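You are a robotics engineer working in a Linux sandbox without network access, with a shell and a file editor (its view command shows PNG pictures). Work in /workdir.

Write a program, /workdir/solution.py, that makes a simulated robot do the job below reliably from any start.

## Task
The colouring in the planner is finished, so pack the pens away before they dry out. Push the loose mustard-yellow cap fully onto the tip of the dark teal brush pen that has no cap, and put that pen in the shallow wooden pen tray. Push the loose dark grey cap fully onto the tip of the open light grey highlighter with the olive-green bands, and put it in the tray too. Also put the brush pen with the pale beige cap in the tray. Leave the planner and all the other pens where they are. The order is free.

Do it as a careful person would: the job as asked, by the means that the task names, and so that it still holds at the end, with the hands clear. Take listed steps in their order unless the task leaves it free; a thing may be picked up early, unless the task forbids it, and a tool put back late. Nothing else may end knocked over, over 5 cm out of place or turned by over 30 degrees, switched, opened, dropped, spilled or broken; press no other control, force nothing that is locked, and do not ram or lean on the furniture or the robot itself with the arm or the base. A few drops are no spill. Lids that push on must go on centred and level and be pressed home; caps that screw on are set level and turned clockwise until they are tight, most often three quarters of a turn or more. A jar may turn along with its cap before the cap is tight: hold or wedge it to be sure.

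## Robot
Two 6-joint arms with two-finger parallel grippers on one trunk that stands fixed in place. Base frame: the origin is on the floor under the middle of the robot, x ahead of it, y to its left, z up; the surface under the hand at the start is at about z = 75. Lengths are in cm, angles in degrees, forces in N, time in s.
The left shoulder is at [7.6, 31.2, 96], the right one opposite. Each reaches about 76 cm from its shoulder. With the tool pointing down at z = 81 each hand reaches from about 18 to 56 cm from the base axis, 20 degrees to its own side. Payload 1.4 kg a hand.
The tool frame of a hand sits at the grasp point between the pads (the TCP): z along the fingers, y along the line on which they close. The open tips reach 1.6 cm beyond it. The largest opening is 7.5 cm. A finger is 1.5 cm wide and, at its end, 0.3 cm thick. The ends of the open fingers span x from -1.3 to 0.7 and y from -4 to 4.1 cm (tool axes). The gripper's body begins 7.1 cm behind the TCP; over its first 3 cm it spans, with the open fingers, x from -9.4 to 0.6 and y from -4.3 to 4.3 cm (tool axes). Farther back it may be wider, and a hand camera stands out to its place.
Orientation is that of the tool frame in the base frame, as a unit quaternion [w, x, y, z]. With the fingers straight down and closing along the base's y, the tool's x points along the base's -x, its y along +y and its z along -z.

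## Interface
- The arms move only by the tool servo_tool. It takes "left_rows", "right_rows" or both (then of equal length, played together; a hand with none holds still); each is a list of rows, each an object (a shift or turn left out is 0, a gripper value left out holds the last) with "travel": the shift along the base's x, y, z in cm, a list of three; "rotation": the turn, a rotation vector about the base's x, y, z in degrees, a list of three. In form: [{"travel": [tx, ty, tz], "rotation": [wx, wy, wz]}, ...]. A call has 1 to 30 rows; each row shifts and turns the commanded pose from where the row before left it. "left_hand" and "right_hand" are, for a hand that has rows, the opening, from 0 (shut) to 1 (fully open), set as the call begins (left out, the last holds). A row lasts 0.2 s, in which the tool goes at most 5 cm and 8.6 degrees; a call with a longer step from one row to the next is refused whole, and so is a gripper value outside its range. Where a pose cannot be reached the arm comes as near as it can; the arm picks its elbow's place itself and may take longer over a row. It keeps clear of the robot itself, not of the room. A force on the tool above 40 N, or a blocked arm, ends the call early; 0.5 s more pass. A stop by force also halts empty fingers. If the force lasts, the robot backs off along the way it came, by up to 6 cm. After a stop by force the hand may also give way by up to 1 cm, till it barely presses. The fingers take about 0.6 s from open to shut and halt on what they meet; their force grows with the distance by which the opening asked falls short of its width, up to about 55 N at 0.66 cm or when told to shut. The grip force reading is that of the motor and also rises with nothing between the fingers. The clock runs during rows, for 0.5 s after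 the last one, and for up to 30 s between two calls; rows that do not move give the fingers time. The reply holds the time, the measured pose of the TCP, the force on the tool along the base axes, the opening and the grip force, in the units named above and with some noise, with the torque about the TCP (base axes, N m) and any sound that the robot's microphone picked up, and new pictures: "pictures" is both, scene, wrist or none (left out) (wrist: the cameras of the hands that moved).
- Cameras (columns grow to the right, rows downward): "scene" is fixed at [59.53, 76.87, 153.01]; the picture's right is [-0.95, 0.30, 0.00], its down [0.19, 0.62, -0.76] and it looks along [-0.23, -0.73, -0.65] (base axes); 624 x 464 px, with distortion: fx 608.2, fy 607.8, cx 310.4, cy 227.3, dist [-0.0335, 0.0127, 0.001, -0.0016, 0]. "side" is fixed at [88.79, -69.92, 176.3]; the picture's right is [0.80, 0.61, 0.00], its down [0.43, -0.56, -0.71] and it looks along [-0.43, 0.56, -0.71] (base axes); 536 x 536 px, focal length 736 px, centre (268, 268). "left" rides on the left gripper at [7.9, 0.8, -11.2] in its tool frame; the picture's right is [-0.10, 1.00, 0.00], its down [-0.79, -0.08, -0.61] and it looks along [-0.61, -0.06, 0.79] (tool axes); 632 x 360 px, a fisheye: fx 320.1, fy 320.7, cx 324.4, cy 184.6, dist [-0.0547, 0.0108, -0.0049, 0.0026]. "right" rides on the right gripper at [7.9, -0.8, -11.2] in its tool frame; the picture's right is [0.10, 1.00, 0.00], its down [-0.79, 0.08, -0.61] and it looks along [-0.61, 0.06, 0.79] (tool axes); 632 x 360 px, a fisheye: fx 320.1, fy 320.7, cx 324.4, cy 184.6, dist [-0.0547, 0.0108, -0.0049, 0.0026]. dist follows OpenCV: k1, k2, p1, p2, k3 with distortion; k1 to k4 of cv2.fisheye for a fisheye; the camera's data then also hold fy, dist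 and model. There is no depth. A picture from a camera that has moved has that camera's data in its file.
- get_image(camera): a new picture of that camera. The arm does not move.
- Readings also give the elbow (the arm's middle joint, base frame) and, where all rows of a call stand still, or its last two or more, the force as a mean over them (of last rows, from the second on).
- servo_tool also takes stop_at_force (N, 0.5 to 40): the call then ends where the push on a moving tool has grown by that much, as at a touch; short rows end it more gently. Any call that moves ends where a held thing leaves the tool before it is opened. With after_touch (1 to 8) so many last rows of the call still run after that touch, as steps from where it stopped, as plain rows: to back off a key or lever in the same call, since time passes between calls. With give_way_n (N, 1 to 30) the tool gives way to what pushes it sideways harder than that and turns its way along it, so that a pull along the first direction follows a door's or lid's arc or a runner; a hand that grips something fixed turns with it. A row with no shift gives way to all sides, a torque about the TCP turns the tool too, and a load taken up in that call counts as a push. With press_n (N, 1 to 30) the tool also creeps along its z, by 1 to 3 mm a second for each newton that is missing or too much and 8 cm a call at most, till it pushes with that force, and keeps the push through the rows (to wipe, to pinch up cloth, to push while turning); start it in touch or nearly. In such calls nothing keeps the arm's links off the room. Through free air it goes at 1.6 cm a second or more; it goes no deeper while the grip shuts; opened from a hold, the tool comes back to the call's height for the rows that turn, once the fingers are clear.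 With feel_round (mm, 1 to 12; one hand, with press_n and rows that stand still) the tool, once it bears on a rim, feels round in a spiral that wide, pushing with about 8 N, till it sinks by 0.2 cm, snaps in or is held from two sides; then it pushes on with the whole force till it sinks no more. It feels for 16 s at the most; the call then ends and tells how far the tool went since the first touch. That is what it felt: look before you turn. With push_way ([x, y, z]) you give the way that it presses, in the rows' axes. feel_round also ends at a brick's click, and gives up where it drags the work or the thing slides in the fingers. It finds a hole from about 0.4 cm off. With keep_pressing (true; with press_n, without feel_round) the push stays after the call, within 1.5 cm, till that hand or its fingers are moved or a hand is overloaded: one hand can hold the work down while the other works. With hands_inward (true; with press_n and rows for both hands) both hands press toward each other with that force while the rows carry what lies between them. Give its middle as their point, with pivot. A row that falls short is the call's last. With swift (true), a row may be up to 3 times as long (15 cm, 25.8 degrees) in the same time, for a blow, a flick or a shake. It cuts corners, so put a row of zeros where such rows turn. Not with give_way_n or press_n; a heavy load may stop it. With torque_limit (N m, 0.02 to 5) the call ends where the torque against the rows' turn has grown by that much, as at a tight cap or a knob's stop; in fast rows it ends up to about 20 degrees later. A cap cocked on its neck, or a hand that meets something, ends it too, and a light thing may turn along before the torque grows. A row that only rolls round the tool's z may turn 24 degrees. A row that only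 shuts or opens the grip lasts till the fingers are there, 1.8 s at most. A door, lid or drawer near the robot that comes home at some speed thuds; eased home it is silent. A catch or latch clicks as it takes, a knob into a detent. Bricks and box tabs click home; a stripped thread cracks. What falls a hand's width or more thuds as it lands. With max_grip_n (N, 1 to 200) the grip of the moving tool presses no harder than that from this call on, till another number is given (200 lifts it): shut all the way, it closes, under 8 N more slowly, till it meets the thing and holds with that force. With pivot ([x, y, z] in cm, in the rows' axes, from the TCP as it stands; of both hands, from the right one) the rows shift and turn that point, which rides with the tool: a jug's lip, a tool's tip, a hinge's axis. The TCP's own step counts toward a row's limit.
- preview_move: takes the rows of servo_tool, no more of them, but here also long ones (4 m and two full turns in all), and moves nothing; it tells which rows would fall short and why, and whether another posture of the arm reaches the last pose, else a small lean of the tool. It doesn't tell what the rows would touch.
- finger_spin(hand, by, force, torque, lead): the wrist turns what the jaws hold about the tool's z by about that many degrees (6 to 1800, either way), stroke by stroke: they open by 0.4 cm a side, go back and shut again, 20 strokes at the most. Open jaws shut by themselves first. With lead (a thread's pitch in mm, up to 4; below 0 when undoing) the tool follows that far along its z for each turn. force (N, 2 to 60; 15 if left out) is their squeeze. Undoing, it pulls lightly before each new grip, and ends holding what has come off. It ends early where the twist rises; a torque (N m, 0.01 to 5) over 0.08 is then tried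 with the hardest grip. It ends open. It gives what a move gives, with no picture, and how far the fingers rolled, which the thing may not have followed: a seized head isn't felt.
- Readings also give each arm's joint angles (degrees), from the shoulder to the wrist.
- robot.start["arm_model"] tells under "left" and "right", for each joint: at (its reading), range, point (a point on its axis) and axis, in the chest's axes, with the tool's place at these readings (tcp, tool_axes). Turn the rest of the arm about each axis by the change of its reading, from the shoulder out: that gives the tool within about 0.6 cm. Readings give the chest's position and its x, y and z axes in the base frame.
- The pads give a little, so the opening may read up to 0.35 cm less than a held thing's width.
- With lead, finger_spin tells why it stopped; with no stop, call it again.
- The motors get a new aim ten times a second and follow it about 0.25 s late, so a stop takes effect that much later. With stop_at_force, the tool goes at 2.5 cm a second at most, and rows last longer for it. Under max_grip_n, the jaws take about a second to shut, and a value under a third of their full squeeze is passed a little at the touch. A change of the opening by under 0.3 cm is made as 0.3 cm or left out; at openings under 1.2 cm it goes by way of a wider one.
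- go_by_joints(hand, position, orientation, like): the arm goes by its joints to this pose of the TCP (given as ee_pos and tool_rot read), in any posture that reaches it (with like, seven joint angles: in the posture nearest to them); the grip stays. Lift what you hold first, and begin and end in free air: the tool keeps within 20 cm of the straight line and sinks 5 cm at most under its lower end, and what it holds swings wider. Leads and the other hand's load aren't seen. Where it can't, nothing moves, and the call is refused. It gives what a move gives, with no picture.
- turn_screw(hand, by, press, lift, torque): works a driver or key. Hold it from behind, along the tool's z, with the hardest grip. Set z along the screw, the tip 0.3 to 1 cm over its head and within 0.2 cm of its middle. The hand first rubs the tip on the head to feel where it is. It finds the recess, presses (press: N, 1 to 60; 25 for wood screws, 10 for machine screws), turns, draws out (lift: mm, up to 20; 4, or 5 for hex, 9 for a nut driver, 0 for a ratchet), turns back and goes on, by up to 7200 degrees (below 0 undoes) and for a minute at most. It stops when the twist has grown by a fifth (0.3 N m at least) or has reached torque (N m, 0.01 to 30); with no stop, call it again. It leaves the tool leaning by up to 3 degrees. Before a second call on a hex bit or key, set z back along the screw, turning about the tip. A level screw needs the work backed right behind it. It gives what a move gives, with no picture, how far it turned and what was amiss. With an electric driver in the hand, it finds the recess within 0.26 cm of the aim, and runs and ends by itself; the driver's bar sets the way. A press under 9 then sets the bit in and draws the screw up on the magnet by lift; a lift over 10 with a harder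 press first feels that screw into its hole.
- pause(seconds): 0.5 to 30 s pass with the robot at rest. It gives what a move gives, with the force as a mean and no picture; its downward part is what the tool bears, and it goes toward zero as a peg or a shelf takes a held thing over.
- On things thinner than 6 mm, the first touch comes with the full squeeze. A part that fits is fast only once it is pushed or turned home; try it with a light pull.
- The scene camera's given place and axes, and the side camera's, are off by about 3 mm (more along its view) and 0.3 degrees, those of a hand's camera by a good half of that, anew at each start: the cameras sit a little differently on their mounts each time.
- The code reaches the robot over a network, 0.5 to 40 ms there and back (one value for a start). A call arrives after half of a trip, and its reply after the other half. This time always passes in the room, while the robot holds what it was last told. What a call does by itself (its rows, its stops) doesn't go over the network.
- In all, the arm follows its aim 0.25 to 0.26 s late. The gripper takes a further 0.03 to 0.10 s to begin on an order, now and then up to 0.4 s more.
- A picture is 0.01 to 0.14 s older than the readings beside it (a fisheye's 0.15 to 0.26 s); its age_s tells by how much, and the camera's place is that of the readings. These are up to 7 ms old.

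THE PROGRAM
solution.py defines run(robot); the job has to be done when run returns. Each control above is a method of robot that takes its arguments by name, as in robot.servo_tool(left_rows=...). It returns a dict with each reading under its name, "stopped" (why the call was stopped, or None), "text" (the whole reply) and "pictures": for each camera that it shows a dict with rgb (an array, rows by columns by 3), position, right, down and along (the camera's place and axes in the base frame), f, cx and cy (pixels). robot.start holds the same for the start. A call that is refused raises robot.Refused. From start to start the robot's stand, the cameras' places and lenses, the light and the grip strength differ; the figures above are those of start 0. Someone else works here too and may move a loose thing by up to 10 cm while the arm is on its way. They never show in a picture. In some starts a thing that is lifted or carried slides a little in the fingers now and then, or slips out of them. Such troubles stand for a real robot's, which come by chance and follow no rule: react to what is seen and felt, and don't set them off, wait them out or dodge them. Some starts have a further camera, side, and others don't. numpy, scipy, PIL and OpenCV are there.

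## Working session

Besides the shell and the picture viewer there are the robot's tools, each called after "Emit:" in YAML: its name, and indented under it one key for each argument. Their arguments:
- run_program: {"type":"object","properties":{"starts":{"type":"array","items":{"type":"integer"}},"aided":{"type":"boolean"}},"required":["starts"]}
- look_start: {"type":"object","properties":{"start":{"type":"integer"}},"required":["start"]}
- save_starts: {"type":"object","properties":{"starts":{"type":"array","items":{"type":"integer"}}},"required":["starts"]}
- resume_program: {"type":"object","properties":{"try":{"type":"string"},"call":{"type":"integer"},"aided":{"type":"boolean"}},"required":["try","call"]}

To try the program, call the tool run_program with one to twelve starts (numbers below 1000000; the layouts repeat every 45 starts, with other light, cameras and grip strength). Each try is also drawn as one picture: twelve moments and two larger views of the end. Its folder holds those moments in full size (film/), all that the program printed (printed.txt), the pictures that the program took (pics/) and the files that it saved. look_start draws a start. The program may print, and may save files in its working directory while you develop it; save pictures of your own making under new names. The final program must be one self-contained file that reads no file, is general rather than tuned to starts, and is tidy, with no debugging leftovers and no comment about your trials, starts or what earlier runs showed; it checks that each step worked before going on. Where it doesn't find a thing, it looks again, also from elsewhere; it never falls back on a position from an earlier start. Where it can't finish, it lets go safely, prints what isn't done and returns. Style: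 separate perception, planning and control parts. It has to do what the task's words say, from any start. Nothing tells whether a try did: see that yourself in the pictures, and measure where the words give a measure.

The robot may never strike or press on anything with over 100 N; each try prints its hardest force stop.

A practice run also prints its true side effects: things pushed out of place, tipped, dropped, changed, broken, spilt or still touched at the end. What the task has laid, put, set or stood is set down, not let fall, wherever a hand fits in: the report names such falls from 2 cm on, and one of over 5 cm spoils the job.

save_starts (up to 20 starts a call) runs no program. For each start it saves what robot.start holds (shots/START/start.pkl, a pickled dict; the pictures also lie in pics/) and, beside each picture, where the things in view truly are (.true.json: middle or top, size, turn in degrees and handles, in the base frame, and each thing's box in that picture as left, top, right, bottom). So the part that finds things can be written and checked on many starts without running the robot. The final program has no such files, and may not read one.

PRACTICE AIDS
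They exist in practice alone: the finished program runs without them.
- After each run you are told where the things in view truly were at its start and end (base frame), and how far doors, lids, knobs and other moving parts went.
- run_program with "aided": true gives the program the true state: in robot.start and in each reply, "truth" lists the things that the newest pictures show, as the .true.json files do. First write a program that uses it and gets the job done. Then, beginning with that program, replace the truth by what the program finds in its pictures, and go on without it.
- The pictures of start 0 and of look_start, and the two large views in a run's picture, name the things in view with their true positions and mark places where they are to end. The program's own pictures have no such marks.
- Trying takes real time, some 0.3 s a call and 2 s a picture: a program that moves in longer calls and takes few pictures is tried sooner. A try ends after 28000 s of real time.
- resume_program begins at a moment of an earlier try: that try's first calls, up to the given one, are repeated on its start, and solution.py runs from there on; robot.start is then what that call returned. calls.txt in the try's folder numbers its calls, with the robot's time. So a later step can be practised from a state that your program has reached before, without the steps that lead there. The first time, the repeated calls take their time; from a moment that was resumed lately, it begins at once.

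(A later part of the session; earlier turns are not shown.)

Emit:
run_program:
  starts: [0]
  aided: true

```text
start 0: the program crashed; ended at 23 s after 20 calls; force stops 1, the hardest at 54 N; side effects: none; picture: runs/008_start0/film.png
truly, at the start (base frame, cm): ochre brush pen middle [54.0, 21.0, 75.5], turned -90.0 degrees; pen tray top [38.0, 0.0, 75.5], turned -90.0 degrees; olive highlighter middle [38.8, -23.0, 75.5], turned -90.0 degrees; sand brush pen middle [62.4, 16.0, 75.5], turned -114.0 degrees; brick brush pen middle [37.5, -1.7, 76.0], turned -90.0 degrees; mist brush pen middle [37.7, 0.3, 76.0], turned -90.0 degrees; cocoa brush pen middle [37.6, 2.4, 76.0], turned -90.0 degrees; pen tray middle [38.0, 0.0, 75.8], turned -90.0 degrees; sky brush pen middle [37.5, 4.4, 76.0], turned -90.0 degrees; plum brush pen middle [37.7, 6.5, 76.0], turned -90.0 degrees; coral brush pen middle [37.6, 8.5, 76.0], turned -90.0 degrees; brick pen cap middle [45.0, -1.7, 76.1], turned -90.0 degrees; mist pen cap middle [45.2, 0.3, 76.1], turned -90.0 degrees; moss brush pen middle [37.5, 10.6, 76.0], turned -90.0 degrees; cocoa pen cap middle [45.1, 2.4, 76.1], turned -90.0 degrees; swatch card middle [56.0, 45.0, 75.0], its own corners [[51.6, 49.7, 75.0], [53.1, 39.3, 75.0], [60.4, 40.3, 75.0], [58.9, 50.7, 75.0]], 100% lying open
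truly, at the end (base frame, cm): ochre brush pen middle [54.0, 21.0, 75.5], turned -90.0 degrees; pen tray top [38.0, 0.0, 75.5], turned -90.0 degrees; olive highlighter middle [38.8, -23.0, 75.5], turned -90.0 degrees; sand brush pen middle [62.4, 16.0, 75.5], turned -114.0 degrees; ochre pen cap middle [42.6, 28.0, 75.6], turned -90.0 degrees; swatch card middle [56.0, 45.0, 75.0], its own corners [[51.6, 49.7, 75.0], [53.1, 39.3, 75.0], [60.4, 40.3, 75.0], [58.9, 50.7, 75.0]], 100% lying open; brick brush pen middle [37.5, -1.7, 76.0], turned -90.0 degrees; mist brush pen middle [37.7, 0.3, 76.0], turned -90.0 degrees; cocoa brush pen middle [37.6, 2.4, 76.0], turned -90.0 degrees; pen tray middle [38.0, 0.0, 75.8], turned -90.0 degrees; sky brush pen middle [37.5, 4.4, 76.0], turned -90.0 degrees; plum brush pen middle [37.7, 6.5, 76.0], turned -90.0 degrees; coral brush pen middle [37.6, 8.5, 76.0], turned -90.0 degrees; ink pad lid middle [69.9, 45.0, 76.4], turned to -0.0 degrees (shut 0.0, open 175.0); brick pen cap middle [45.0, -1.7, 76.1], turned -90.0 degrees; sepia ink pad middle [70.0, 45.0, 75.6], turned -90.0 degrees
truly, parts that move: ink pad lid turns from 0 (shut) to 175 (open) degrees: -0 at the start, -0 to -0 on the way, -0 at the end
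 3.23  0.33] dist 14.7 ang 28.9 [-0.78  0.06 -0.47] [-2.5, -1.5, 20.8] ["left hand out of reach, approached as far as the arm can: row 1 (row 1: the arm would meet the robot's body; short by 1.1 cm and 2.0 degrees)"]
28 dq [ 0.13  6.98  4.46 19.6   3.55  0.33] dist 15.9 ang 31.3 [-0.78  0.06 -0.47] [-2.0, -0.3, 20.9] ["left hand out of reach, approached as far as the arm can: row 1 (row 1: the arm would meet the robot's body; short by 1.3 cm and 2.0 degrees)"]
30 dq [ 0.13  7.48  4.8  21.1   3.87  0.33] dist 17.0 ang 33.7 [-0.78  0.06 -0.47] [-1.9, -1.1, 20.2] ["left hand out of reach, approached as far as the arm can: row 1 (row 1: the arm would meet the robot's body; short by 1.1 cm and 2.0 degrees)"]
32 dq [ 0.13  7.98  5.14 22.59  4.2   0.34] dist 18.1 ang 36.0 [-0.78  0.06 -0.47] [-2.6, -0.9, 21.3] ["left hand out of reach, approached as far as the arm can: row 1 (row 1: the arm would meet the robot's body; short by 1.1 cm and 2.0 degrees)"]
34 dq [ 0.13  8.49  5.48 24.09  4.52  0.34] dist 19.2 ang 38.4 [-0.78  0.06 -0.47] [-2.5, -1.2, 20.1] ["left hand out of reach, approached as far as the arm can: row 1 (row 1: the arm would meet the robot's body; short by 1.2 cm and 2.0 degrees)"]
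36 dq [ 0.13  8.99  5.82 25.58  4.85  0.35] dist 20.3 ang 40.7 [-0.78  0.06 -0.47] [-1.5, -1.8, 20.3] ["left hand out of reach, approached as far as the arm can: row 1 (row 1: the arm would meet the robot's body; short by 1.1 cm and 2.0 degrees)"]
38 dq [ 0.13  9.5   6.15 27.08  5.17  0.35] dist 21.4 ang 43.1 [-0.78  0.06 -0.47] [-1.7, -1.3, 21.4] ["left hand out of reach, approached as far as the arm can: row 1 (row 1: the arm would meet the robot's body; short by 1.2 cm and 2.0 degrees)"]
Traceback (most recent call last):
  File "solution.py", line 152, in run
    L.go([*p,84],Rr,hand=0,quiet=True); L.go([*p,75.3 if ro or ph else 76],Rr,lin=True); q=L.q.copy(); at=L.p+L.R[:,2]*1.5; p0=L.p
    ~~~~^^^^^^^^^^^^^^^^^^^^^^^^^^^^^^
  File "solution.py", line 102, in go
    def go(s,p,R,**kw): return s.goq(s.f.ik(np.array(p,float),R),**kw)
                               ~~~~~^^^^^^^^^^^^^^^^^^^^^^^^^^^^^^^^^^
  File "solution.py", line 96, in goq
    assert s.f.margin(q)>0,q
           ^^^^^^^^^^^^^^^
AssertionError: [-33.74  67.81  51.19  99.43  47.07 -49.35]
```

```bash
cd /workdir; cut -c1-300 $(ls -d runs/* | tail -1)/printed.txt | head -70
```

```text
left t 4.8 p [40.24 42.26 76.  ] err [0.24 0.26 0.7 ] dq [-0.2  -1.35 -0.1   0.7  -0.07 -0.42] F [-3.1, 0.3, 7.4] [-0.02, 0.08, -0.04] w 0.0 None
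8 dq [-0.03  1.97  1.25  6.    0.85  0.05] dist 4.8 ang 9.3 [-0.11  0.07 -0.08] [-1.7, 1.9, 7.9] []
10 dq [0.   2.47 1.5  7.48 1.05 0.15] dist 5.9 ang 11.5 [-0.2   0.1  -0.13] [0.6, 0.5, 9.1] []
12 dq [-0.02  2.97  1.87  8.62  1.16  0.02] dist 7.0 ang 13.5 [-0.31  0.09 -0.2 ] [0.0, 0.2, 10.1] []
14 dq [-0.04  3.41  1.82 10.74  1.45  0.1 ] dist 8.1 ang 16.1 [-0.39  0.05 -0.26] [1.9, 1.5, 11.5] []
16 dq [ 0.07  3.9   2.39 11.77  1.69  0.05] dist 9.3 ang 18.1 [-0.42  0.14 -0.28] [-0.7, -0.3, 14.7] []
18 dq [ 0.16  4.47  2.66 12.87  2.01  0.08] dist 10.3 ang 20.1 [-0.6   0.12 -0.35] [-0.4, -1.0, 17.0] []
20 dq [ 0.07  4.93  2.81 14.45  2.27  0.17] dist 11.3 ang 22.3 [-0.7   0.04 -0.43] [0.6, -1.1, 17.2] []
22 dq [ 0.04  5.46  3.44 15.14  2.52  0.24] dist 12.4 ang 24.2 [-0.76  0.02 -0.47] [-0.8, -1.2, 20.1] ["left hand out of reach, approached as far as the arm can: row 1 (row 1: the arm would meet the robot's body; short by 0.5 cm and 1.0 degrees)"]
24 dq [ 0.13  5.97  3.78 16.61  2.9   0.32] dist 13.6 ang 26.6 [-0.78  0.06 -0.47] [-1.9, -1.1, 20.3] ["left hand out of reach, approached as far as the arm can: row 1 (row 1: the arm would meet the robot's body; short by 1.1 cm and 2.0 degrees)"]
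26 dq [ 0.13  6.47  4.12 18.11  3.23  0.33] dist 14.7 ang 28.9 [-0.78  0.06 -0.47] [-2.5, -1.5, 20.8] ["left hand out of reach, approached as far as the arm can: row 1 (row 1: the arm would meet the robot's body; short by 1.1 cm and 2.0 degrees)"]
28 dq [ 0.13  6.98  4.46 19.6   3.55  0.33] dist 15.9 ang 31.3 [-0.78  0.06 -0.47] [-2.0, -0.3, 20.9] ["left hand out of reach, approached as far as the arm can: row 1 (row 1: the arm would meet the robot's body; short by 1.3 cm and 2.0 degrees)"]
30 dq [ 0.13  7.48  4.8  21.1   3.87  0.33] dist 17.0 ang 33.7 [-0.78  0.06 -0.47] [-1.9, -1.1, 20.2] ["left hand out of reach, approached as far as the arm can: row 1 (row 1: the arm would meet the robot's body; short by 1.1 cm and 2.0 degrees)"]
32 dq [ 0.13  7.98  5.14 22.59  4.2   0.34] dist 18.1 ang 36.0 [-0.78  0.06 -0.47] [-2.6, -0.9, 21.3] ["left hand out of reach, approached as far as the arm can: row 1 (row 1: the arm would meet the robot's body; short by 1.1 cm and 2.0 degrees)"]
34 dq [ 0.13  8.49  5.48 24.09  4.52  0.34] dist 19.2 ang 38.4 [-0.78  0.06 -0.47] [-2.5, -1.2, 20.1] ["left hand out of reach, approached as far as the arm can: row 1 (row 1: the arm would meet the robot's body; short by 1.2 cm and 2.0 degrees)"]
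36 dq [ 0.13  8.99  5.82 25.58  4.85  0.35] dist 20.3 ang 40.7 [-0.78  0.06 -0.47] [-1.5, -1.8, 20.3] ["left hand out of reach, approached as far as the arm can: row 1 (row 1: the arm would meet the robot's body; short by 1.1 cm and 2.0 degrees)"]
38 dq [ 0.13  9.5   6.15 27.08  5.17  0.35] dist 21.4 ang 43.1 [-0.78  0.06 -0.47] [-1.7, -1.3, 21.4] ["left hand out of reach, approached as far as the arm can: row 1 (row 1: the arm would meet the robot's body; short by 1.2 cm and 2.0 degrees)"]
Traceback (most recent call last):
  File "solution.py", line 152, in run
    L.go([*p,84],Rr,hand=0,quiet=True); L.go([*p,75.3 if ro or ph else 76],Rr,lin=True); q=L.q.copy(); at=L.p+L.R[:,2]*1.5; p0=L.p
    ~~~~^^^^^^^^^^^^^^^^^^^^^^^^^^^^^^
  File "solution.py", line 102, in go
    def go(s,p,R,**kw): return s.goq(s.f.ik(np.array(p,float),R),**kw)
                               ~~~~~^^^^^^^^^^^^^^^^^^^^^^^^^^^^^^^^^^
  File "solution.py", line 96, in goq
    assert s.f.margin(q)>0,q
           ^^^^^^^^^^^^^^^
AssertionError: [-33.74  67.81  51.19  99.43  47.07 -49.35]
```

```bash
cd /workdir; ls; ls dev runs; wc -l dev/*.py; cat dev/base.py dev/cam.py
```

```text
dev
out
pics
runs
shots
solution.py
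start0
dev:
arm0.py
base.py
cam.py
exp1.py
exp2.py
exp3.py
exp4.py
exp5.py
exp6.py
mont.py
rec.py
reg.py
t1.py
t2.py
t3.py
t4.py
t5.py

runs:
003_start1
004_start0
004_start2
004_start3
005_start3
006_start3
007_start3
008_start0
   48 dev/arm0.py
   67 dev/base.py
   32 dev/cam.py
   49 dev/exp1.py
   20 dev/exp2.py
   22 dev/exp3.py
   28 dev/exp4.py
   40 dev/exp5.py
   36 dev/exp6.py
   18 dev/mont.py
    8 dev/rec.py
   42 dev/reg.py
   11 dev/t1.py
   25 dev/t2.py
   17 dev/t3.py
   32 dev/t4.py
   29 dev/t5.py
  524 total
import numpy as np, cv2, pickle, time
from scipy.spatial.transform import Rotation as Rot

def unit(v):
    v=np.asarray(v,float); return v/np.linalg.norm(v)
def rotv(v): return Rot.from_rotvec(np.radians(v)).as_matrix()
def vrot(R): return np.degrees(Rot.from_matrix(R).as_rotvec())
def quat(q): return Rot.from_quat([q[1],q[2],q[3],q[0]]).as_matrix()
DOWN=np.diag([-1.,1,-1])
def tool(yaw=0,pitch=0,roll=0):
    return rotv([0,0,yaw])@rotv([roll,0,0])@rotv([0,pitch,0])@DOWN
J=[0,1,3,4,5,6]
class Kin:
    def __init__(s,start,side):
        m=start['arm_model'][side]
        C=np.array(start['chest axes']).T; c=np.array(start['chest position'])
        s.at=np.array(m['at'])[J]; s.rng=np.array(m['range'])[J]
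        s.pt=np.array(m['point'])[J]@C.T+c; s.ax=np.array([unit(a) for a in np.array(m['axis'])[J]@C.T])
        s.p0=C@np.array(m['tcp'])+c
        s.R0=Rot.from_matrix(C@np.array(m['tool_axes']).T).as_matrix()
    def fk(s,q,full=False):
        R=np.eye(3); t=np.zeros(3); P=[];A=[]
        for i in range(6):
            P.append(R@s.pt[i]+t); A.append(R@s.ax[i])
            Ri=cv2.Rodrigues(s.ax[i]*np.radians(q[i]-s.at[i]))[0]
            t=t+R@(s.pt[i]-Ri@s.pt[i]); R=R@Ri
        p=R@s.p0+t; R=R@s.R0
        return (p,R,np.array(P),np.array(A)) if full else (p,R)
    def jac(s,q):
        p,R,P,A=s.fk(q,True)
        return np.vstack([np.cross(A,p-P).T*np.pi/180,A.T])
    def ik(s,p,R,q0=None,n=60):
        q=np.array(s.at if q0 is None else q0,float)
        W=np.array([1,1,1,.3,.3,.3])
        for _ in range(n):
            pc,Rc,P,A=s.fk(q,True)
            e=np.r_[p-pc,np.degrees(cv2.Rodrigues(R@Rc.T)[0].ravel())]*W
            if np.linalg.norm(e)<1e-3: break
            Jm=np.vstack([np.cross(A,pc-P).T*np.pi/180,A.T])*W[:,None]
            dq=np.linalg.solve(Jm.T@Jm+1e-4*np.eye(6),Jm.T@e)
            dq*=min(1,25/np.abs(dq).max())
            q=np.clip(q+dq,s.rng[:,0],s.rng[:,1])
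        return q,np.linalg.norm(e)
class Fast:
    def __init__(s,k):
        q=np.array([0,0,90,90,90,0.]); p,R,P,A=k.fk(q,True); s.k=k
        s.base=P[0][:2]; s.sh=np.array([P[1][0]-P[0][0],P[1][2]])
        u=P[2]-P[1]; f=P[3]-P[2]; s.l1=np.hypot(u[0],u[2]); s.l2=np.hypot(f[0],f[2])
        s.off=np.degrees(np.arctan2(f[2],f[0])); s.l3=P[3][2]-P[4][2]
        s.w=R.T@(np.array([P[5][0],P[5][1],P[4][2]])-p)
        s.sg=np.sign([A[0][2],A[4][0],A[5][2]])
    def ik(s,p,R):
        p=np.asarray(p,float); W=p+R@s.w; d=W[...,:2]-s.base
        az=np.arctan2(d[...,1],d[...,0]); r=np.hypot(d[...,0],d[...,1]); o=np.zeros_like(az)
        e=np.stack([np.cos(az),np.sin(az),o],-1); n=np.stack([-np.sin(az),np.cos(az),o],-1)
        z=R[...,2]; x=R[...,0]
        side=np.arcsin(np.clip((z*n).sum(-1),-1,1)); th=np.arctan2((z*e).sum(-1),z[...,2])%(2*np.pi)
        a5=-np.cos(th)[...,None]*e+np.sin(th)[...,None]*np.array([0,0,1.])
        roll=np.arctan2((np.cross(-a5,x)*-z).sum(-1),(-a5*x).sum(-1))
        a=r-s.l3*np.sin(th)-s.sh[0]; b=W[...,2]-s.l3*np.cos(th)-s.sh[1]
        c=(a*a+b*b-s.l1**2-s.l2**2)/(2*s.l1*s.l2); bend=np.arccos(np.clip(c,-1,1))
        up=np.arctan2(a,b)-np.arctan2(s.l2*np.sin(bend),s.l1+s.l2*np.cos(bend))
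        q2=np.degrees(up); q3=np.degrees(bend)+s.off
        return np.stack([s.sg[0]*np.degrees(az),q2,q3,np.degrees(th)-q2-q3,90+s.sg[1]*np.degrees(side),s.sg[2]*np.degrees(roll)],-1)
    def margin(s,q):
        lo=s.k.rng[:,0].copy(); hi=s.k.rng[:,1].copy(); lo[2]=s.off+15; lo[4]+=15; hi[4]-=15; hi[2]=160
        return np.minimum(q-lo,hi-q).min(-1)
class Cam:
    def __init__(s,pic):
        s.rgb=pic['rgb']; s.h,s.w=s.rgb.shape[:2]
        s.t=np.array(pic['position'],float)
        s.R=Rot.from_matrix(np.array([pic['right'],pic['down'],pic['along']]).T).as_matrix()
        s.K=np.array([[pic['f'],0,pic['cx']],[0,pic.get('fy',pic['f']),pic['cy']],[0,0,1.]])
        s.fish=pic.get('model')=='fisheye'
        s.d=np.array(pic.get('dist',np.zeros(5)),float)
    def moved(s,R,t):
        import copy; c=copy.copy(s); c.R=R; c.t=t; return c
    def project(s,P):
        Q=(np.asarray(P,float)-s.t)@s.R
        x,y,z=Q[...,0],Q[...,1],Q[...,2]
        if s.fish:
            r=np.hypot(x,y)+1e-12; th=np.minimum(np.arctan2(r,z),1.5); t2=th*th
            k=th*(1+t2*(s.d[0]+t2*(s.d[1]+t2*(s.d[2]+t2*s.d[3]))))/r
            u,v=x*k,y*k
        else:
            z=np.maximum(z,1e-3); x=x/z;y=y/z; r2=np.minimum(x*x+y*y,1.5); k=1+r2*(s.d[0]+r2*(s.d[1]+r2*s.d[4]))
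            u=x*k+2*s.d[2]*x*y+s.d[3]*(r2+2*x*x); v=y*k+s.d[2]*(r2+2*y*y)+2*s.d[3]*x*y
        return np.stack([u*s.K[0,0]+s.K[0,2],v*s.K[1,1]+s.K[1,2]],-1)
    def rays(s,uv):
        uv=np.asarray(uv,float); a=uv.reshape(-1,1,2)
        n=(cv2.fisheye.undistortPoints(a,s.K,s.d) if s.fish else cv2.undistortPoints(a,s.K,s.d)).reshape(-1,2)
        d=np.c_[n,np.ones(len(n))]; d/=np.linalg.norm(d,axis=1)[:,None]
        return (d@s.R.T).reshape(uv.shape[:-1]+(3,))
    def on(s,uv,z):
        d=s.rays(uv); return s.t+d*((z-s.t[2])/d[...,2])[...,None]
    def ortho(s,x0,x1,y0,y1,res,z=75.,img=None):
        X,Y=np.meshgrid(np.arange(x0,x1,res),np.arange(y0,y1,res),indexing='ij')
        uv=s.project(np.stack([X,Y,np.full_like(X,z)],-1)).astype(np.float32)
        return cv2.remap(s.rgb if img is None else img,uv[...,0],uv[...,1],cv2.INTER_LINEAR)
```

```bash
cd /workdir; cat dev/reg.py dev/rec.py dev/arm0.py; cat dev/exp4.py dev/exp5.py
```

```text
from scipy.optimize import least_squares
def hp(rgb,s1=1.0,s2=6):
    g=np.log(rgb.astype(np.float32).mean(2)+10)
    return cv2.GaussianBlur(g,(0,0),s1)-cv2.GaussianBlur(g,(0,0),s2)
def handmask(cam):
    m=np.zeros((cam.h,cam.w),np.uint8)
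    g=cam.rgb.max(2); dark=(g<75).astype(np.uint8); dark[:120]=0
    dark=cv2.morphologyEx(dark,cv2.MORPH_OPEN,np.ones((3,3)))
    n,l=cv2.connectedComponents(dark); m=np.isin(l,[k for k in np.unique(l[-12:,250:380]) if k])
    Y,X=np.mgrid[:cam.h,:cam.w]; m|=np.hypot(X-cam.K[0,2],Y-cam.K[1,2])>315
    return cv2.dilate(m.astype(np.uint8),np.ones((7,7)))==0
def register(cam,ref,tcp,verbose=False):
    box=(12,80,-55,55,0.15); res=box[4]
    A=hp(ref.ortho(*box)); VA=ref.ortho(*box,img=np.ones((ref.h,ref.w),np.uint8))>0
    vm=handmask(cam).astype(np.uint8)
    x=np.zeros(6)
    def mk(x):
        Rr=rotv(x[:3]); return cam.moved(Rr@cam.R,tcp+x[3:]+Rr@(cam.t-tcp))
    for it,(sr,maxd) in enumerate([(22,30),(14,40),(6,50),(4,50),(3,50)]):
        c=mk(x); B=hp(c.ortho(*box)); V=(c.ortho(*box,img=vm)>0)&VA
        h=16; P=[];U=[];W=[]
        for i in range(h+sr,A.shape[0]-h-sr,12):
            for j in range(h+sr,A.shape[1]-h-sr,12):
                if not V[i-h:i+h+1,j-h:j+h+1].all(): continue
                p=np.array([box[0]+i*res,box[2]+j*res,75])
                if np.hypot(*(p-c.t)[:2])>min(maxd,2.0*(c.t[2]-75)): continue
                r=cv2.matchTemplate(A[i-h-sr:i+h+sr+1,j-h-sr:j+h+sr+1],B[i-h:i+h+1,j-h:j+h+1],cv2.TM_CCOEFF_NORMED)
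                a,b=np.unravel_index(r.argmax(),r.shape)
                if r[a,b]<0.5 or min(a,b)==0 or max(a,b)==2*sr: continue
                H=-np.array([[r[a+1,b]+r[a-1,b]-2*r[a,b],(r[a+1,b+1]+r[a-1,b-1]-r[a+1,b-1]-r[a-1,b+1])/4],[0,r[a,b+1]+r[a,b-1]-2*r[a,b]]]); H[1,0]=H[0,1]
                w,v=np.linalg.eigh(H)
                if w[0]<=1e-4: continue
                d=np.clip(np.linalg.solve(H,[(r[a+1,b]-r[a-1,b])/2,(r[a,b+1]-r[a,b-1])/2]),-1,1)
                flat=B[i-h:i+h+1,j-h:j+h+1].std()<0.05
                P.append(p[:2]+(np.array([a,b])-sr+d)*res); U.append(c.project(p)); W.append((v*np.sqrt(np.minimum(w,.05)/.05)).T*(1 if flat else .4))
        if len(P)<6: return None,0,0
        P=np.array(P);U=np.array(U);W=np.array(W); D=cam.rays(U)@cam.R
        def f(x):
            c=mk(x); d=D@c.R.T; Q=c.t+d*((75-c.t[2])/d[:,2])[:,None]
            return np.r_[np.einsum('nij,nj->ni',W,Q[:,:2]-P).ravel()/0.06,x[:3]/4,x[3:]/1.]
        o=least_squares(f,x,loss='cauchy',f_scale=3 if it<2 else 1); x=o.x
    return x,len(P),np.median(np.abs(o.fun))
class Rec:
    def __init__(s,robot): s.r=robot; s.start=robot.start; s.log=[('start',{},robot.start)]; s.Refused=robot.Refused
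    def __getattr__(s,n):
        f=getattr(s.r,n)
        def g(**k):
            o=f(**k); s.log.append((n,k,o)); return o
        return g
    def save(s): pickle.dump(s.log,open('log.pkl','wb'))
np.set_printoptions(suppress=True,linewidth=200,precision=2)
def frame(hd,roll=0,phi=0,el=0):
    u=rotv([0,0,hd])@rotv([0,-el,0])@[1,0,0]
    y=unit(np.cross([0,0,-1.],u)); z=np.cross(u,y); R=np.c_[u,y,z]
    return R@rotv([roll,0,0])@rotv([0,phi,0])
class Arm:
    def __init__(s,robot,side):
        s.r=robot; s.side=side; s.k=Kin(robot.start,side); s.f=Fast(s.k); s.read(robot.start); s.qc=s.q.copy()
    def read(s,o):
        s.o=o; s.p=np.array(o[s.side+'_ee_pos']); s.R=quat(o[s.side+'_tool_rot']); s.q=s.f.ik(s.p,s.R)
    def rows(s,q,hold=2,lin=False,step=3.):
        p0,R0=s.k.fk(s.qc); p1,R1=s.k.fk(q)
        n=int(max(1,np.ceil(np.linalg.norm(p1-p0)/step),np.ceil(np.linalg.norm(vrot(R1@R0.T))/7),np.ceil(np.abs(q-s.qc).max()/8)))
        rows=[];p,R=p0,R0
        for t in np.arange(1,n+1)/n:
            pn,Rn=(p0+(p1-p0)*t,rotv(vrot(R1@R0.T)*t)@R0) if lin else s.k.fk(s.qc+(q-s.qc)*t)
            rows.append({'travel':list(pn-p),'rotation':list(vrot(Rn@R.T))}); p,R=pn,Rn
        s.qc=q.copy()
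        return rows+[{'travel':[0,0,0]}]*hold
    def goq(s,q,hand=None,hold=2,lin=False,step=3.,quiet=False,**kw):
        assert s.f.margin(q)>0,q
        a={s.side+'_rows':s.rows(q,hold,lin,step)}
        if hand is not None: a[s.side+'_hand']=hand
        o=s.r.servo_tool(**a,**kw); s.read(o)
        if not quiet: print(s.side,'t',o['time'],'p',s.p,'err',s.p-s.k.fk(q)[0],'dq',s.q-q,'F',o[s.side+'_contact_force'],o[s.side+'_wrist_torque'],'w',o[s.side+'_grip_width'],o['stopped'])
        return o
    def go(s,p,R,**kw): return s.goq(s.f.ik(np.array(p,float),R),**kw)
DB=np.array([.3,.75,.5,.45,.4,.35])
def fine(A,p,R,n=3,**kw):
    q=A.f.ik(np.array(p,float),R); extra=np.zeros(6)
    for i in range(n):
        e=q-A.q
        if i and np.linalg.norm(A.p-p)<0.06 and np.abs(e).max()<.3: break
        if i: extra=np.where(np.sign(e)==sg,extra+np.abs(e),0)
        sg=np.sign(e)
        rows=A.rows(q+sg*(DB*0.9+extra)*(np.abs(e)>.04),hold=2,lin=True)+A.rows(q,hold=0)
        A.read(A.r.servo_tool(**{A.side+'_rows':rows})); print('   fine',A.side,A.p-p,A.q-q)
def pick(A,xy,R,z=76.5,op=.4,pic='wrist'):
    A.go([*xy,84],R,hand=op,quiet=True); fine(A,[*xy,z+1.6],R,2)
    A.go([*xy,z-.7],R,lin=True,step=1); A.go([*xy,A.p[2]-.2],R,hold=0,quiet=True)
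    A.goq(A.qc,hand=0,hold=4,pictures=pic); A.go([*xy,84],R,lin=True,pictures=pic)
def place(A,xy,R,z=76.5):
    A.go([*xy,84],R,quiet=True); fine(A,[*xy,z+1.6],R,2)
    A.go([*xy,z-.6],R,lin=True,step=1); A.goq(A.qc,hand=.35,hold=3); A.go([*xy,84],R,lin=True,pictures='both')
def truth(o,name):
    for t in o.get('truth',[]):
        if t['name']==name and 'centre' in t: return t
def hv(hd): return np.array([np.cos(np.radians(hd)),np.sin(np.radians(hd))])
def msg(o): return [l for l in o['text'].split('\n') if not l.startswith(('left_','right_','chest','time','left joints','right joints'))]
def prev(robot,pairs):
    a={};keep=[A.qc.copy() for A,_ in pairs]
    for A,qs in pairs:
        rows=[];p,R=A.k.fk(A.qc)
        for q in qs:
            pn,Rn=A.k.fk(q); rows.append({'travel':list(pn-p),'rotation':list(vrot(Rn@R.T))}); p,R=pn,Rn
        a[A.side+'_rows']=rows
    return robot.preview_move(**a)
KP=np.array([80,80,80,10,10,10.])
def load(A,q,F,at):
    p,R,P,Ax=A.k.fk(q,True); return q+np.degrees(np.einsum('ij,j->i',np.cross(Ax,(at-P)/100),F)/KP)
def run(robot):
    robot=Rec(robot)
    try:
        L=Arm(robot,'left'); R=Arm(robot,'right')
        R.go([26,5,92],frame(310,40))
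        for M,hd,rl,rr in[([36,22,84.],145,-20,50),([36,22,84.],145,0,50),([40,18,85.],140,-30,55)]:
            M=np.array(M);u=np.r_[hv(hd),0]
            L.go(M-u*6,frame(hd,-rl*-1)); R.go(M+u*6,frame(hd+180,rr)); print(msg(L.o),msg(R.o), L.q,R.q)
            print(L.R[:,2],R.R[:,2])
            o=prev(robot,[(R,[R.f.ik(M+u*(6-d),frame(hd+180,rr)) for d in np.arange(1,20.)])]); print('translate',msg(o))
            qL=L.f.ik(M-u*5.5,frame(hd,rl)); qR=R.f.ik(M,frame(hd+180,rr))
            Fs=np.arange(0,30.)
            o=prev(robot,[(L,[load(L,qL,u*f,M) for f in Fs]),(R,[load(R,qR,-u*f,M) for f in Fs])]); print('load',msg(o))
            print(load(L,qL,u*15,M)-qL,load(R,qR,-u*15,M)-qR)
        print(o)
    finally: robot.save()
def msg(o): return [l for l in o['text'].split('\n') if not l.startswith(('left_','right_','chest','time','left joints','right joints'))]
def prev(robot,pairs):
    a={};keep=[A.qc.copy() for A,_ in pairs]
    for A,qs in pairs:
        rows=[];p,R=A.k.fk(A.qc)
        for q in qs:
            pn,Rn=A.k.fk(q); rows.append({'travel':list(pn-p),'rotation':list(vrot(Rn@R.T))}); p,R=pn,Rn
        a[A.side+'_rows']=rows
    return robot.preview_move(**a)
KP=np.array([80,80,80,10,10,10.])
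def load(A,q,F,at):
    p,R,P,Ax=A.k.fk(q,True); return q+np.degrees(np.einsum('ij,j->i',np.cross(Ax,(at-P)/100),F)/KP)

def ends(o):
    a=truth(o,'ochre brush pen'); b=truth(o,'ochre pen cap')
    da=np.r_[hv(a['yaw']+90)*np.sin(np.radians(a['tilt'])),np.cos(np.radians(a['tilt']))]
    db=np.r_[hv(b['yaw']+270)*np.sin(np.radians(b['tilt'])),np.cos(np.radians(b['tilt']))]
    return np.array(a['centre'])+da*8.95,np.array(b['centre'])-db*2.4,da,db
def both(robot,L,R,qL,qR,hold=3,**kw):
    a=L.rows(qL,0); b=R.rows(qR,0); n=max(len(a),len(b))+hold
    o=robot.servo_tool(left_rows=a+[{}]*(n-len(a)),right_rows=b+[{}]*(n-len(b)),**kw); L.read(o); R.read(o); return o
def run(robot):
    robot=Rec(robot)
    try:
        L=Arm(robot,'left'); R=Arm(robot,'right')
        R.go([26,5,92],frame(310,40))
        M=np.array([36,22,83.]);hd=145;u=np.r_[hv(hd),0]; RL=frame(hd,15); RR=frame(hd+180,50)
        pL=M-u*6; pR=M+u*5.5
        L.go(pL,RL); fine(L,pL,RL); R.go(pR+u*2,RR)
        for i in range(3):
            fine(R,pR,RR); o=both(robot,L,R,L.qc,R.qc,0,pictures='both')
            tip,mouth,da,db=ends(o); print(tip,mouth,da,db); pR=R.p+(tip+da*0.3-mouth)
        for d in(0,1,2,3,3.6,4):
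            fine(R,pR-da*d,RR,2); o=both(robot,L,R,L.qc,R.qc,0,pictures='both')
            tip,mouth,_,db=ends(o); print('d',d,'depth',(tip-mouth)@da,tip-mouth,_,db,L.p-pL,msg(o))
        qL=L.q.copy(); qR=R.q.copy(); pL=L.p; pR=R.p; at=tip
        for f in (2,4,6,8,10,12,15,18,22,26,0):
            o=both(robot,L,R,load(L,qL,da*f,at),load(R,qR,-da*f,at),pictures='both')
            tip,mouth,_,db=ends(o); print('f',f,'depth',round((tip-mouth)@_,2),_,db,L.p-pL,R.p-pR,'\n    ',L.q-qL,R.q-qR,o['left_contact_force'],o['right_contact_force'],o['stopped'],msg(o))
    finally: robot.save()
```

View /workdir/start0/pics/000_scene.png

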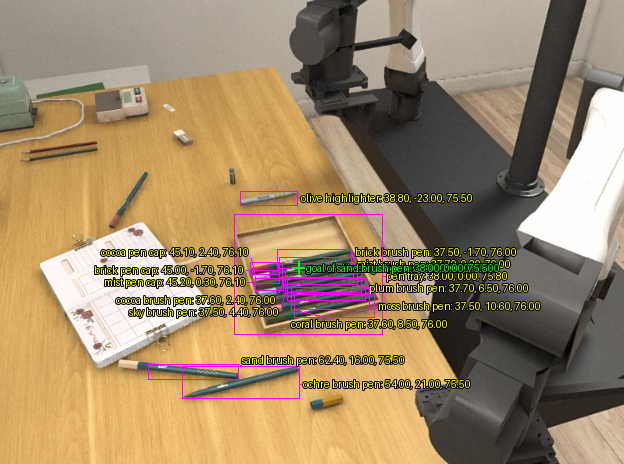

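```bash
cd /workdir; cat dev/mont.py; ls runs/007_start3 runs/007_start3/pics runs/005_start3/pics runs/003_start1/pics | head -150; python3 dev/mont.py out/a.png 3 0.8 shots/{4,5,6,7,8,9}/pics/000_scene.png; cat dev/t5.py | head -40
```

```text
import sys, cv2, numpy as np
def mont(files, out, cols, scale=1.0):
    ims=[]
    for f in files:
        im=cv2.imread(f) if isinstance(f,str) else f
        if im is None: im=np.zeros((100,100,3),np.uint8)
        if scale!=1: im=cv2.resize(im,None,fx=scale,fy=scale,interpolation=cv2.INTER_AREA if scale<1 else cv2.INTER_CUBIC)
        else: im=im.copy()
        if isinstance(f,str): cv2.putText(im,f[-34:],(3,14),0,0.45,(0,0,255),1)
        ims.append(im)
    h=max(i.shape[0] for i in ims); w=max(i.shape[1] for i in ims)
    rows=(len(ims)+cols-1)//cols
    M=np.zeros((rows*h,cols*w,3),np.uint8)
    for k,i in enumerate(ims):
        M[k//cols*h:k//cols*h+i.shape[0],k%cols*w:k%cols*w+i.shape[1]]=i
    cv2.imwrite(out,M)
if __name__=='__main__':
    mont(sys.argv[4:],sys.argv[1],int(sys.argv[2]),float(sys.argv[3]))
runs/003_start1/pics:
000_left.json
000_left.png
000_right.json
000_right.png
000_scene.json
000_scene.png
000_side.json
000_side.png
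001_right.json
001_right.png
001_scene.json
001_scene.png
002_left.json
002_left.png
003_left.json
003_left.png
004_left.json
004_left.png
006_left.json
006_left.png
007_left.json
007_left.png
008_left.json
008_left.png
010_right.json
010_right.png
011_right.json
011_right.png
013_right.json
013_right.png
015_right.json
015_right.png
016_right.json
016_right.png
018_right.json
018_right.png
076_right.json
076_right.png
076_scene.json
076_scene.png
078_right.json
078_right.png
078_scene.json
078_scene.png
080_right.json
080_right.png
080_scene.json
080_scene.png

runs/005_start3/pics:
000_left.json
000_left.png
000_right.json
000_right.png
000_scene.json
000_scene.png
000_side.json
000_side.png
009_left.json
009_left.png
010_left.json
010_left.png
018_left.json
018_left.png
018_scene.json
018_scene.png
025_left.json
025_left.png
027_left.json
027_left.png
035_left.json
035_left.png
035_scene.json
035_scene.png
043_left.json
043_left.png
044_left.json
044_left.png
045_left.json
045_left.png
045_scene.json
045_scene.png
052_right.json
052_right.png
054_right.json
054_right.png
065_left.json
065_left.png
065_right.json
065_right.png
065_scene.json
065_scene.png

runs/007_start3:
calls.txt
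film
film.png
log.pkl
pics
printed.txt
solution.py

runs/007_start3/pics:
072_left.json
072_left.png
072_right.json
072_right.png
072_scene.json
072_scene.png
076_left.json
076_left.png
076_right.json
076_right.png
076_scene.json
076_scene.png
080_left.json
080_left.png
080_right.json
080_right.png
080_scene.json
080_scene.png
083_left.json
083_left.png
083_right.json
083_right.png
083_scene.json
083_scene.png
086_left.json
086_left.png
086_right.json
086_right.png
086_scene.json
086_scene.png
089_left.json
089_left.png
089_right.json
089_right.png
089_scene.json
089_scene.png
092_left.json
092_left.png
092_right.json
092_right.png
092_scene.json
092_scene.png
095_left.json
095_left.png
095_right.json
095_right.png
for m in 'base'.split(): exec(open(f'dev/{m}.py').read())
np.set_printoptions(suppress=True,linewidth=200,precision=1)
st=pickle.load(open('shots/1/start.pkl','rb'))
F={s:Fast(Kin(st,s)) for s in('left','right')}
rng=np.random.default_rng(0)
for s,f in F.items():
    print(vars(f))
    for _ in range(3):
        q=np.array([0,30,90,40,90,0])+rng.uniform(-1,1,6)*[60,20,30,40,50,110]; print(f.ik(*f.k.fk(q))-q)
def frame(u,roll,phi):
    # u: working direction (camera side), roll about u from the upright grasp, phi: lean away from u
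    y=unit(np.cross([0,0,-1.],u)); z=np.cross(u,y); R=np.c_[u,y,z]
    return R@rotv([roll,0,0])@rotv([0,phi,0])
import itertools
for name,phiL,phiR,dL,dR in[('both0',0,0,6,4),('both15',15,15,6,4),('R45',0,45,5,3),('L45',45,0,3,5),('R45,L15',15,45,5,3)]:
  for M in([30,20,81],[35,22,81],[30,-22,81]):
    res=[]
    for hd in range(0,360,10):
      for el in(-30,-15,0,15,30):
        u=rotv([0,0,hd])@rotv([0,-el,0])@[1,0,0]
        rolls=np.arange(-70,71,10)
        RL=np.array([frame(u,r,phiL) for r in rolls]); RR=np.array([frame(-u,r,phiR) for r in rolls])
        qL=F['left'].ik(np.tile(M-u*dL,(len(rolls),1)),RL); qR=F['right'].ik(np.tile(M+u*dR,(len(rolls),1)),RR)
        mL=F['left'].margin(qL); mR=F['right'].margin(qR)
        for i,j in itertools.product(range(len(rolls)),repeat=2):
            sep=abs(rolls[i]+rolls[j])
            if 70<=sep<=110 and (RL[i][:,2]-RR[j][:,2])[1]<0: res.append((min(mL[i],mR[j])-abs(el)*.2,hd,el,rolls[i],rolls[j],qL[i],qR[j]))
    res.sort(key=lambda r:-r[0]); print(name,M)
    for r in res[:2]: print('   ',round(r[0],1),*r[1:])
```

View /workdir/out/a.png

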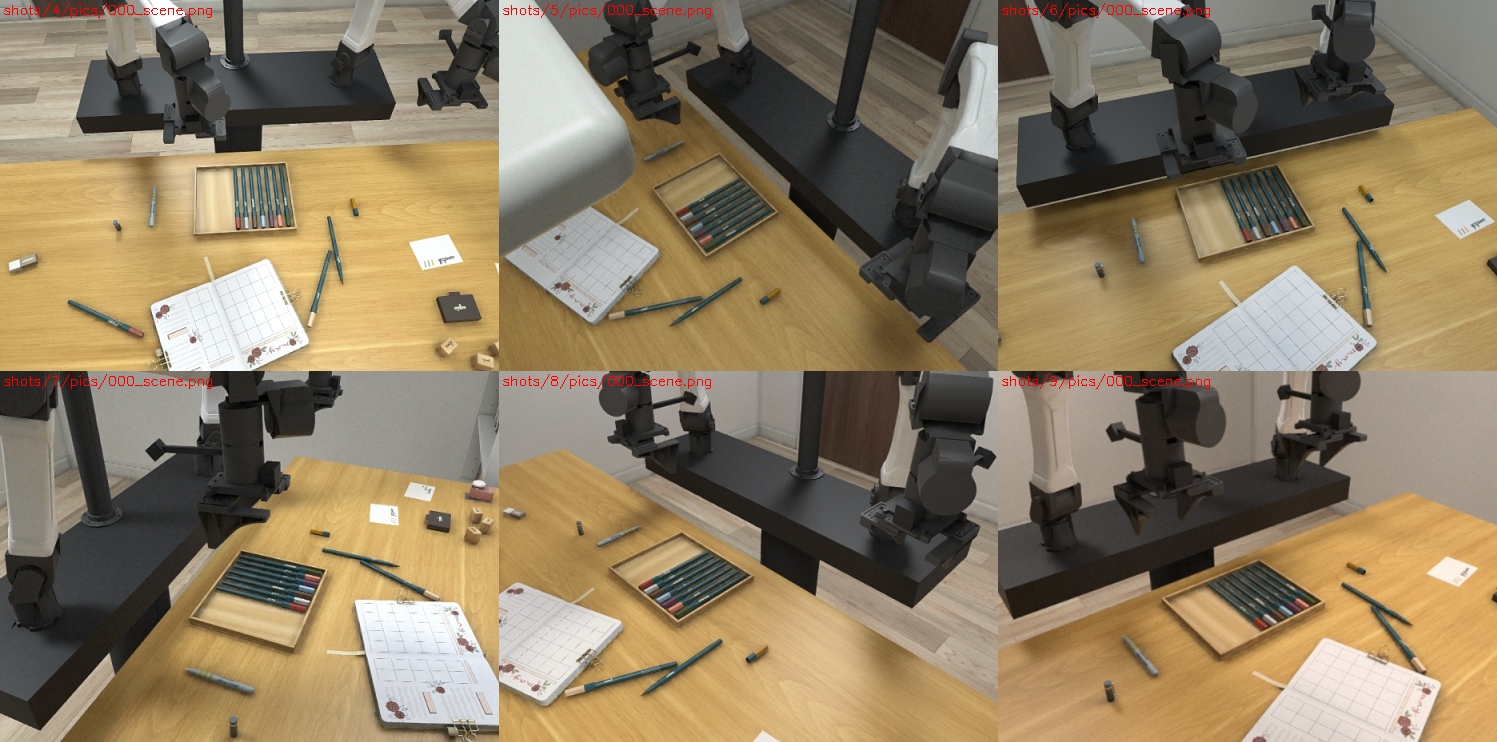

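```bash
cd /workdir; python3 dev/mont.py out/a.png 3 0.9 runs/003_start1/pics/{002,003,004,006,007,008}_left.png runs/003_start1/pics/{010,011,013,015,016,018}_right.png; python3 dev/mont.py out/b.png 2 1.2 runs/007_start3/pics/{072,080,092}_{left,right}.png
```

```text
(no output)
```

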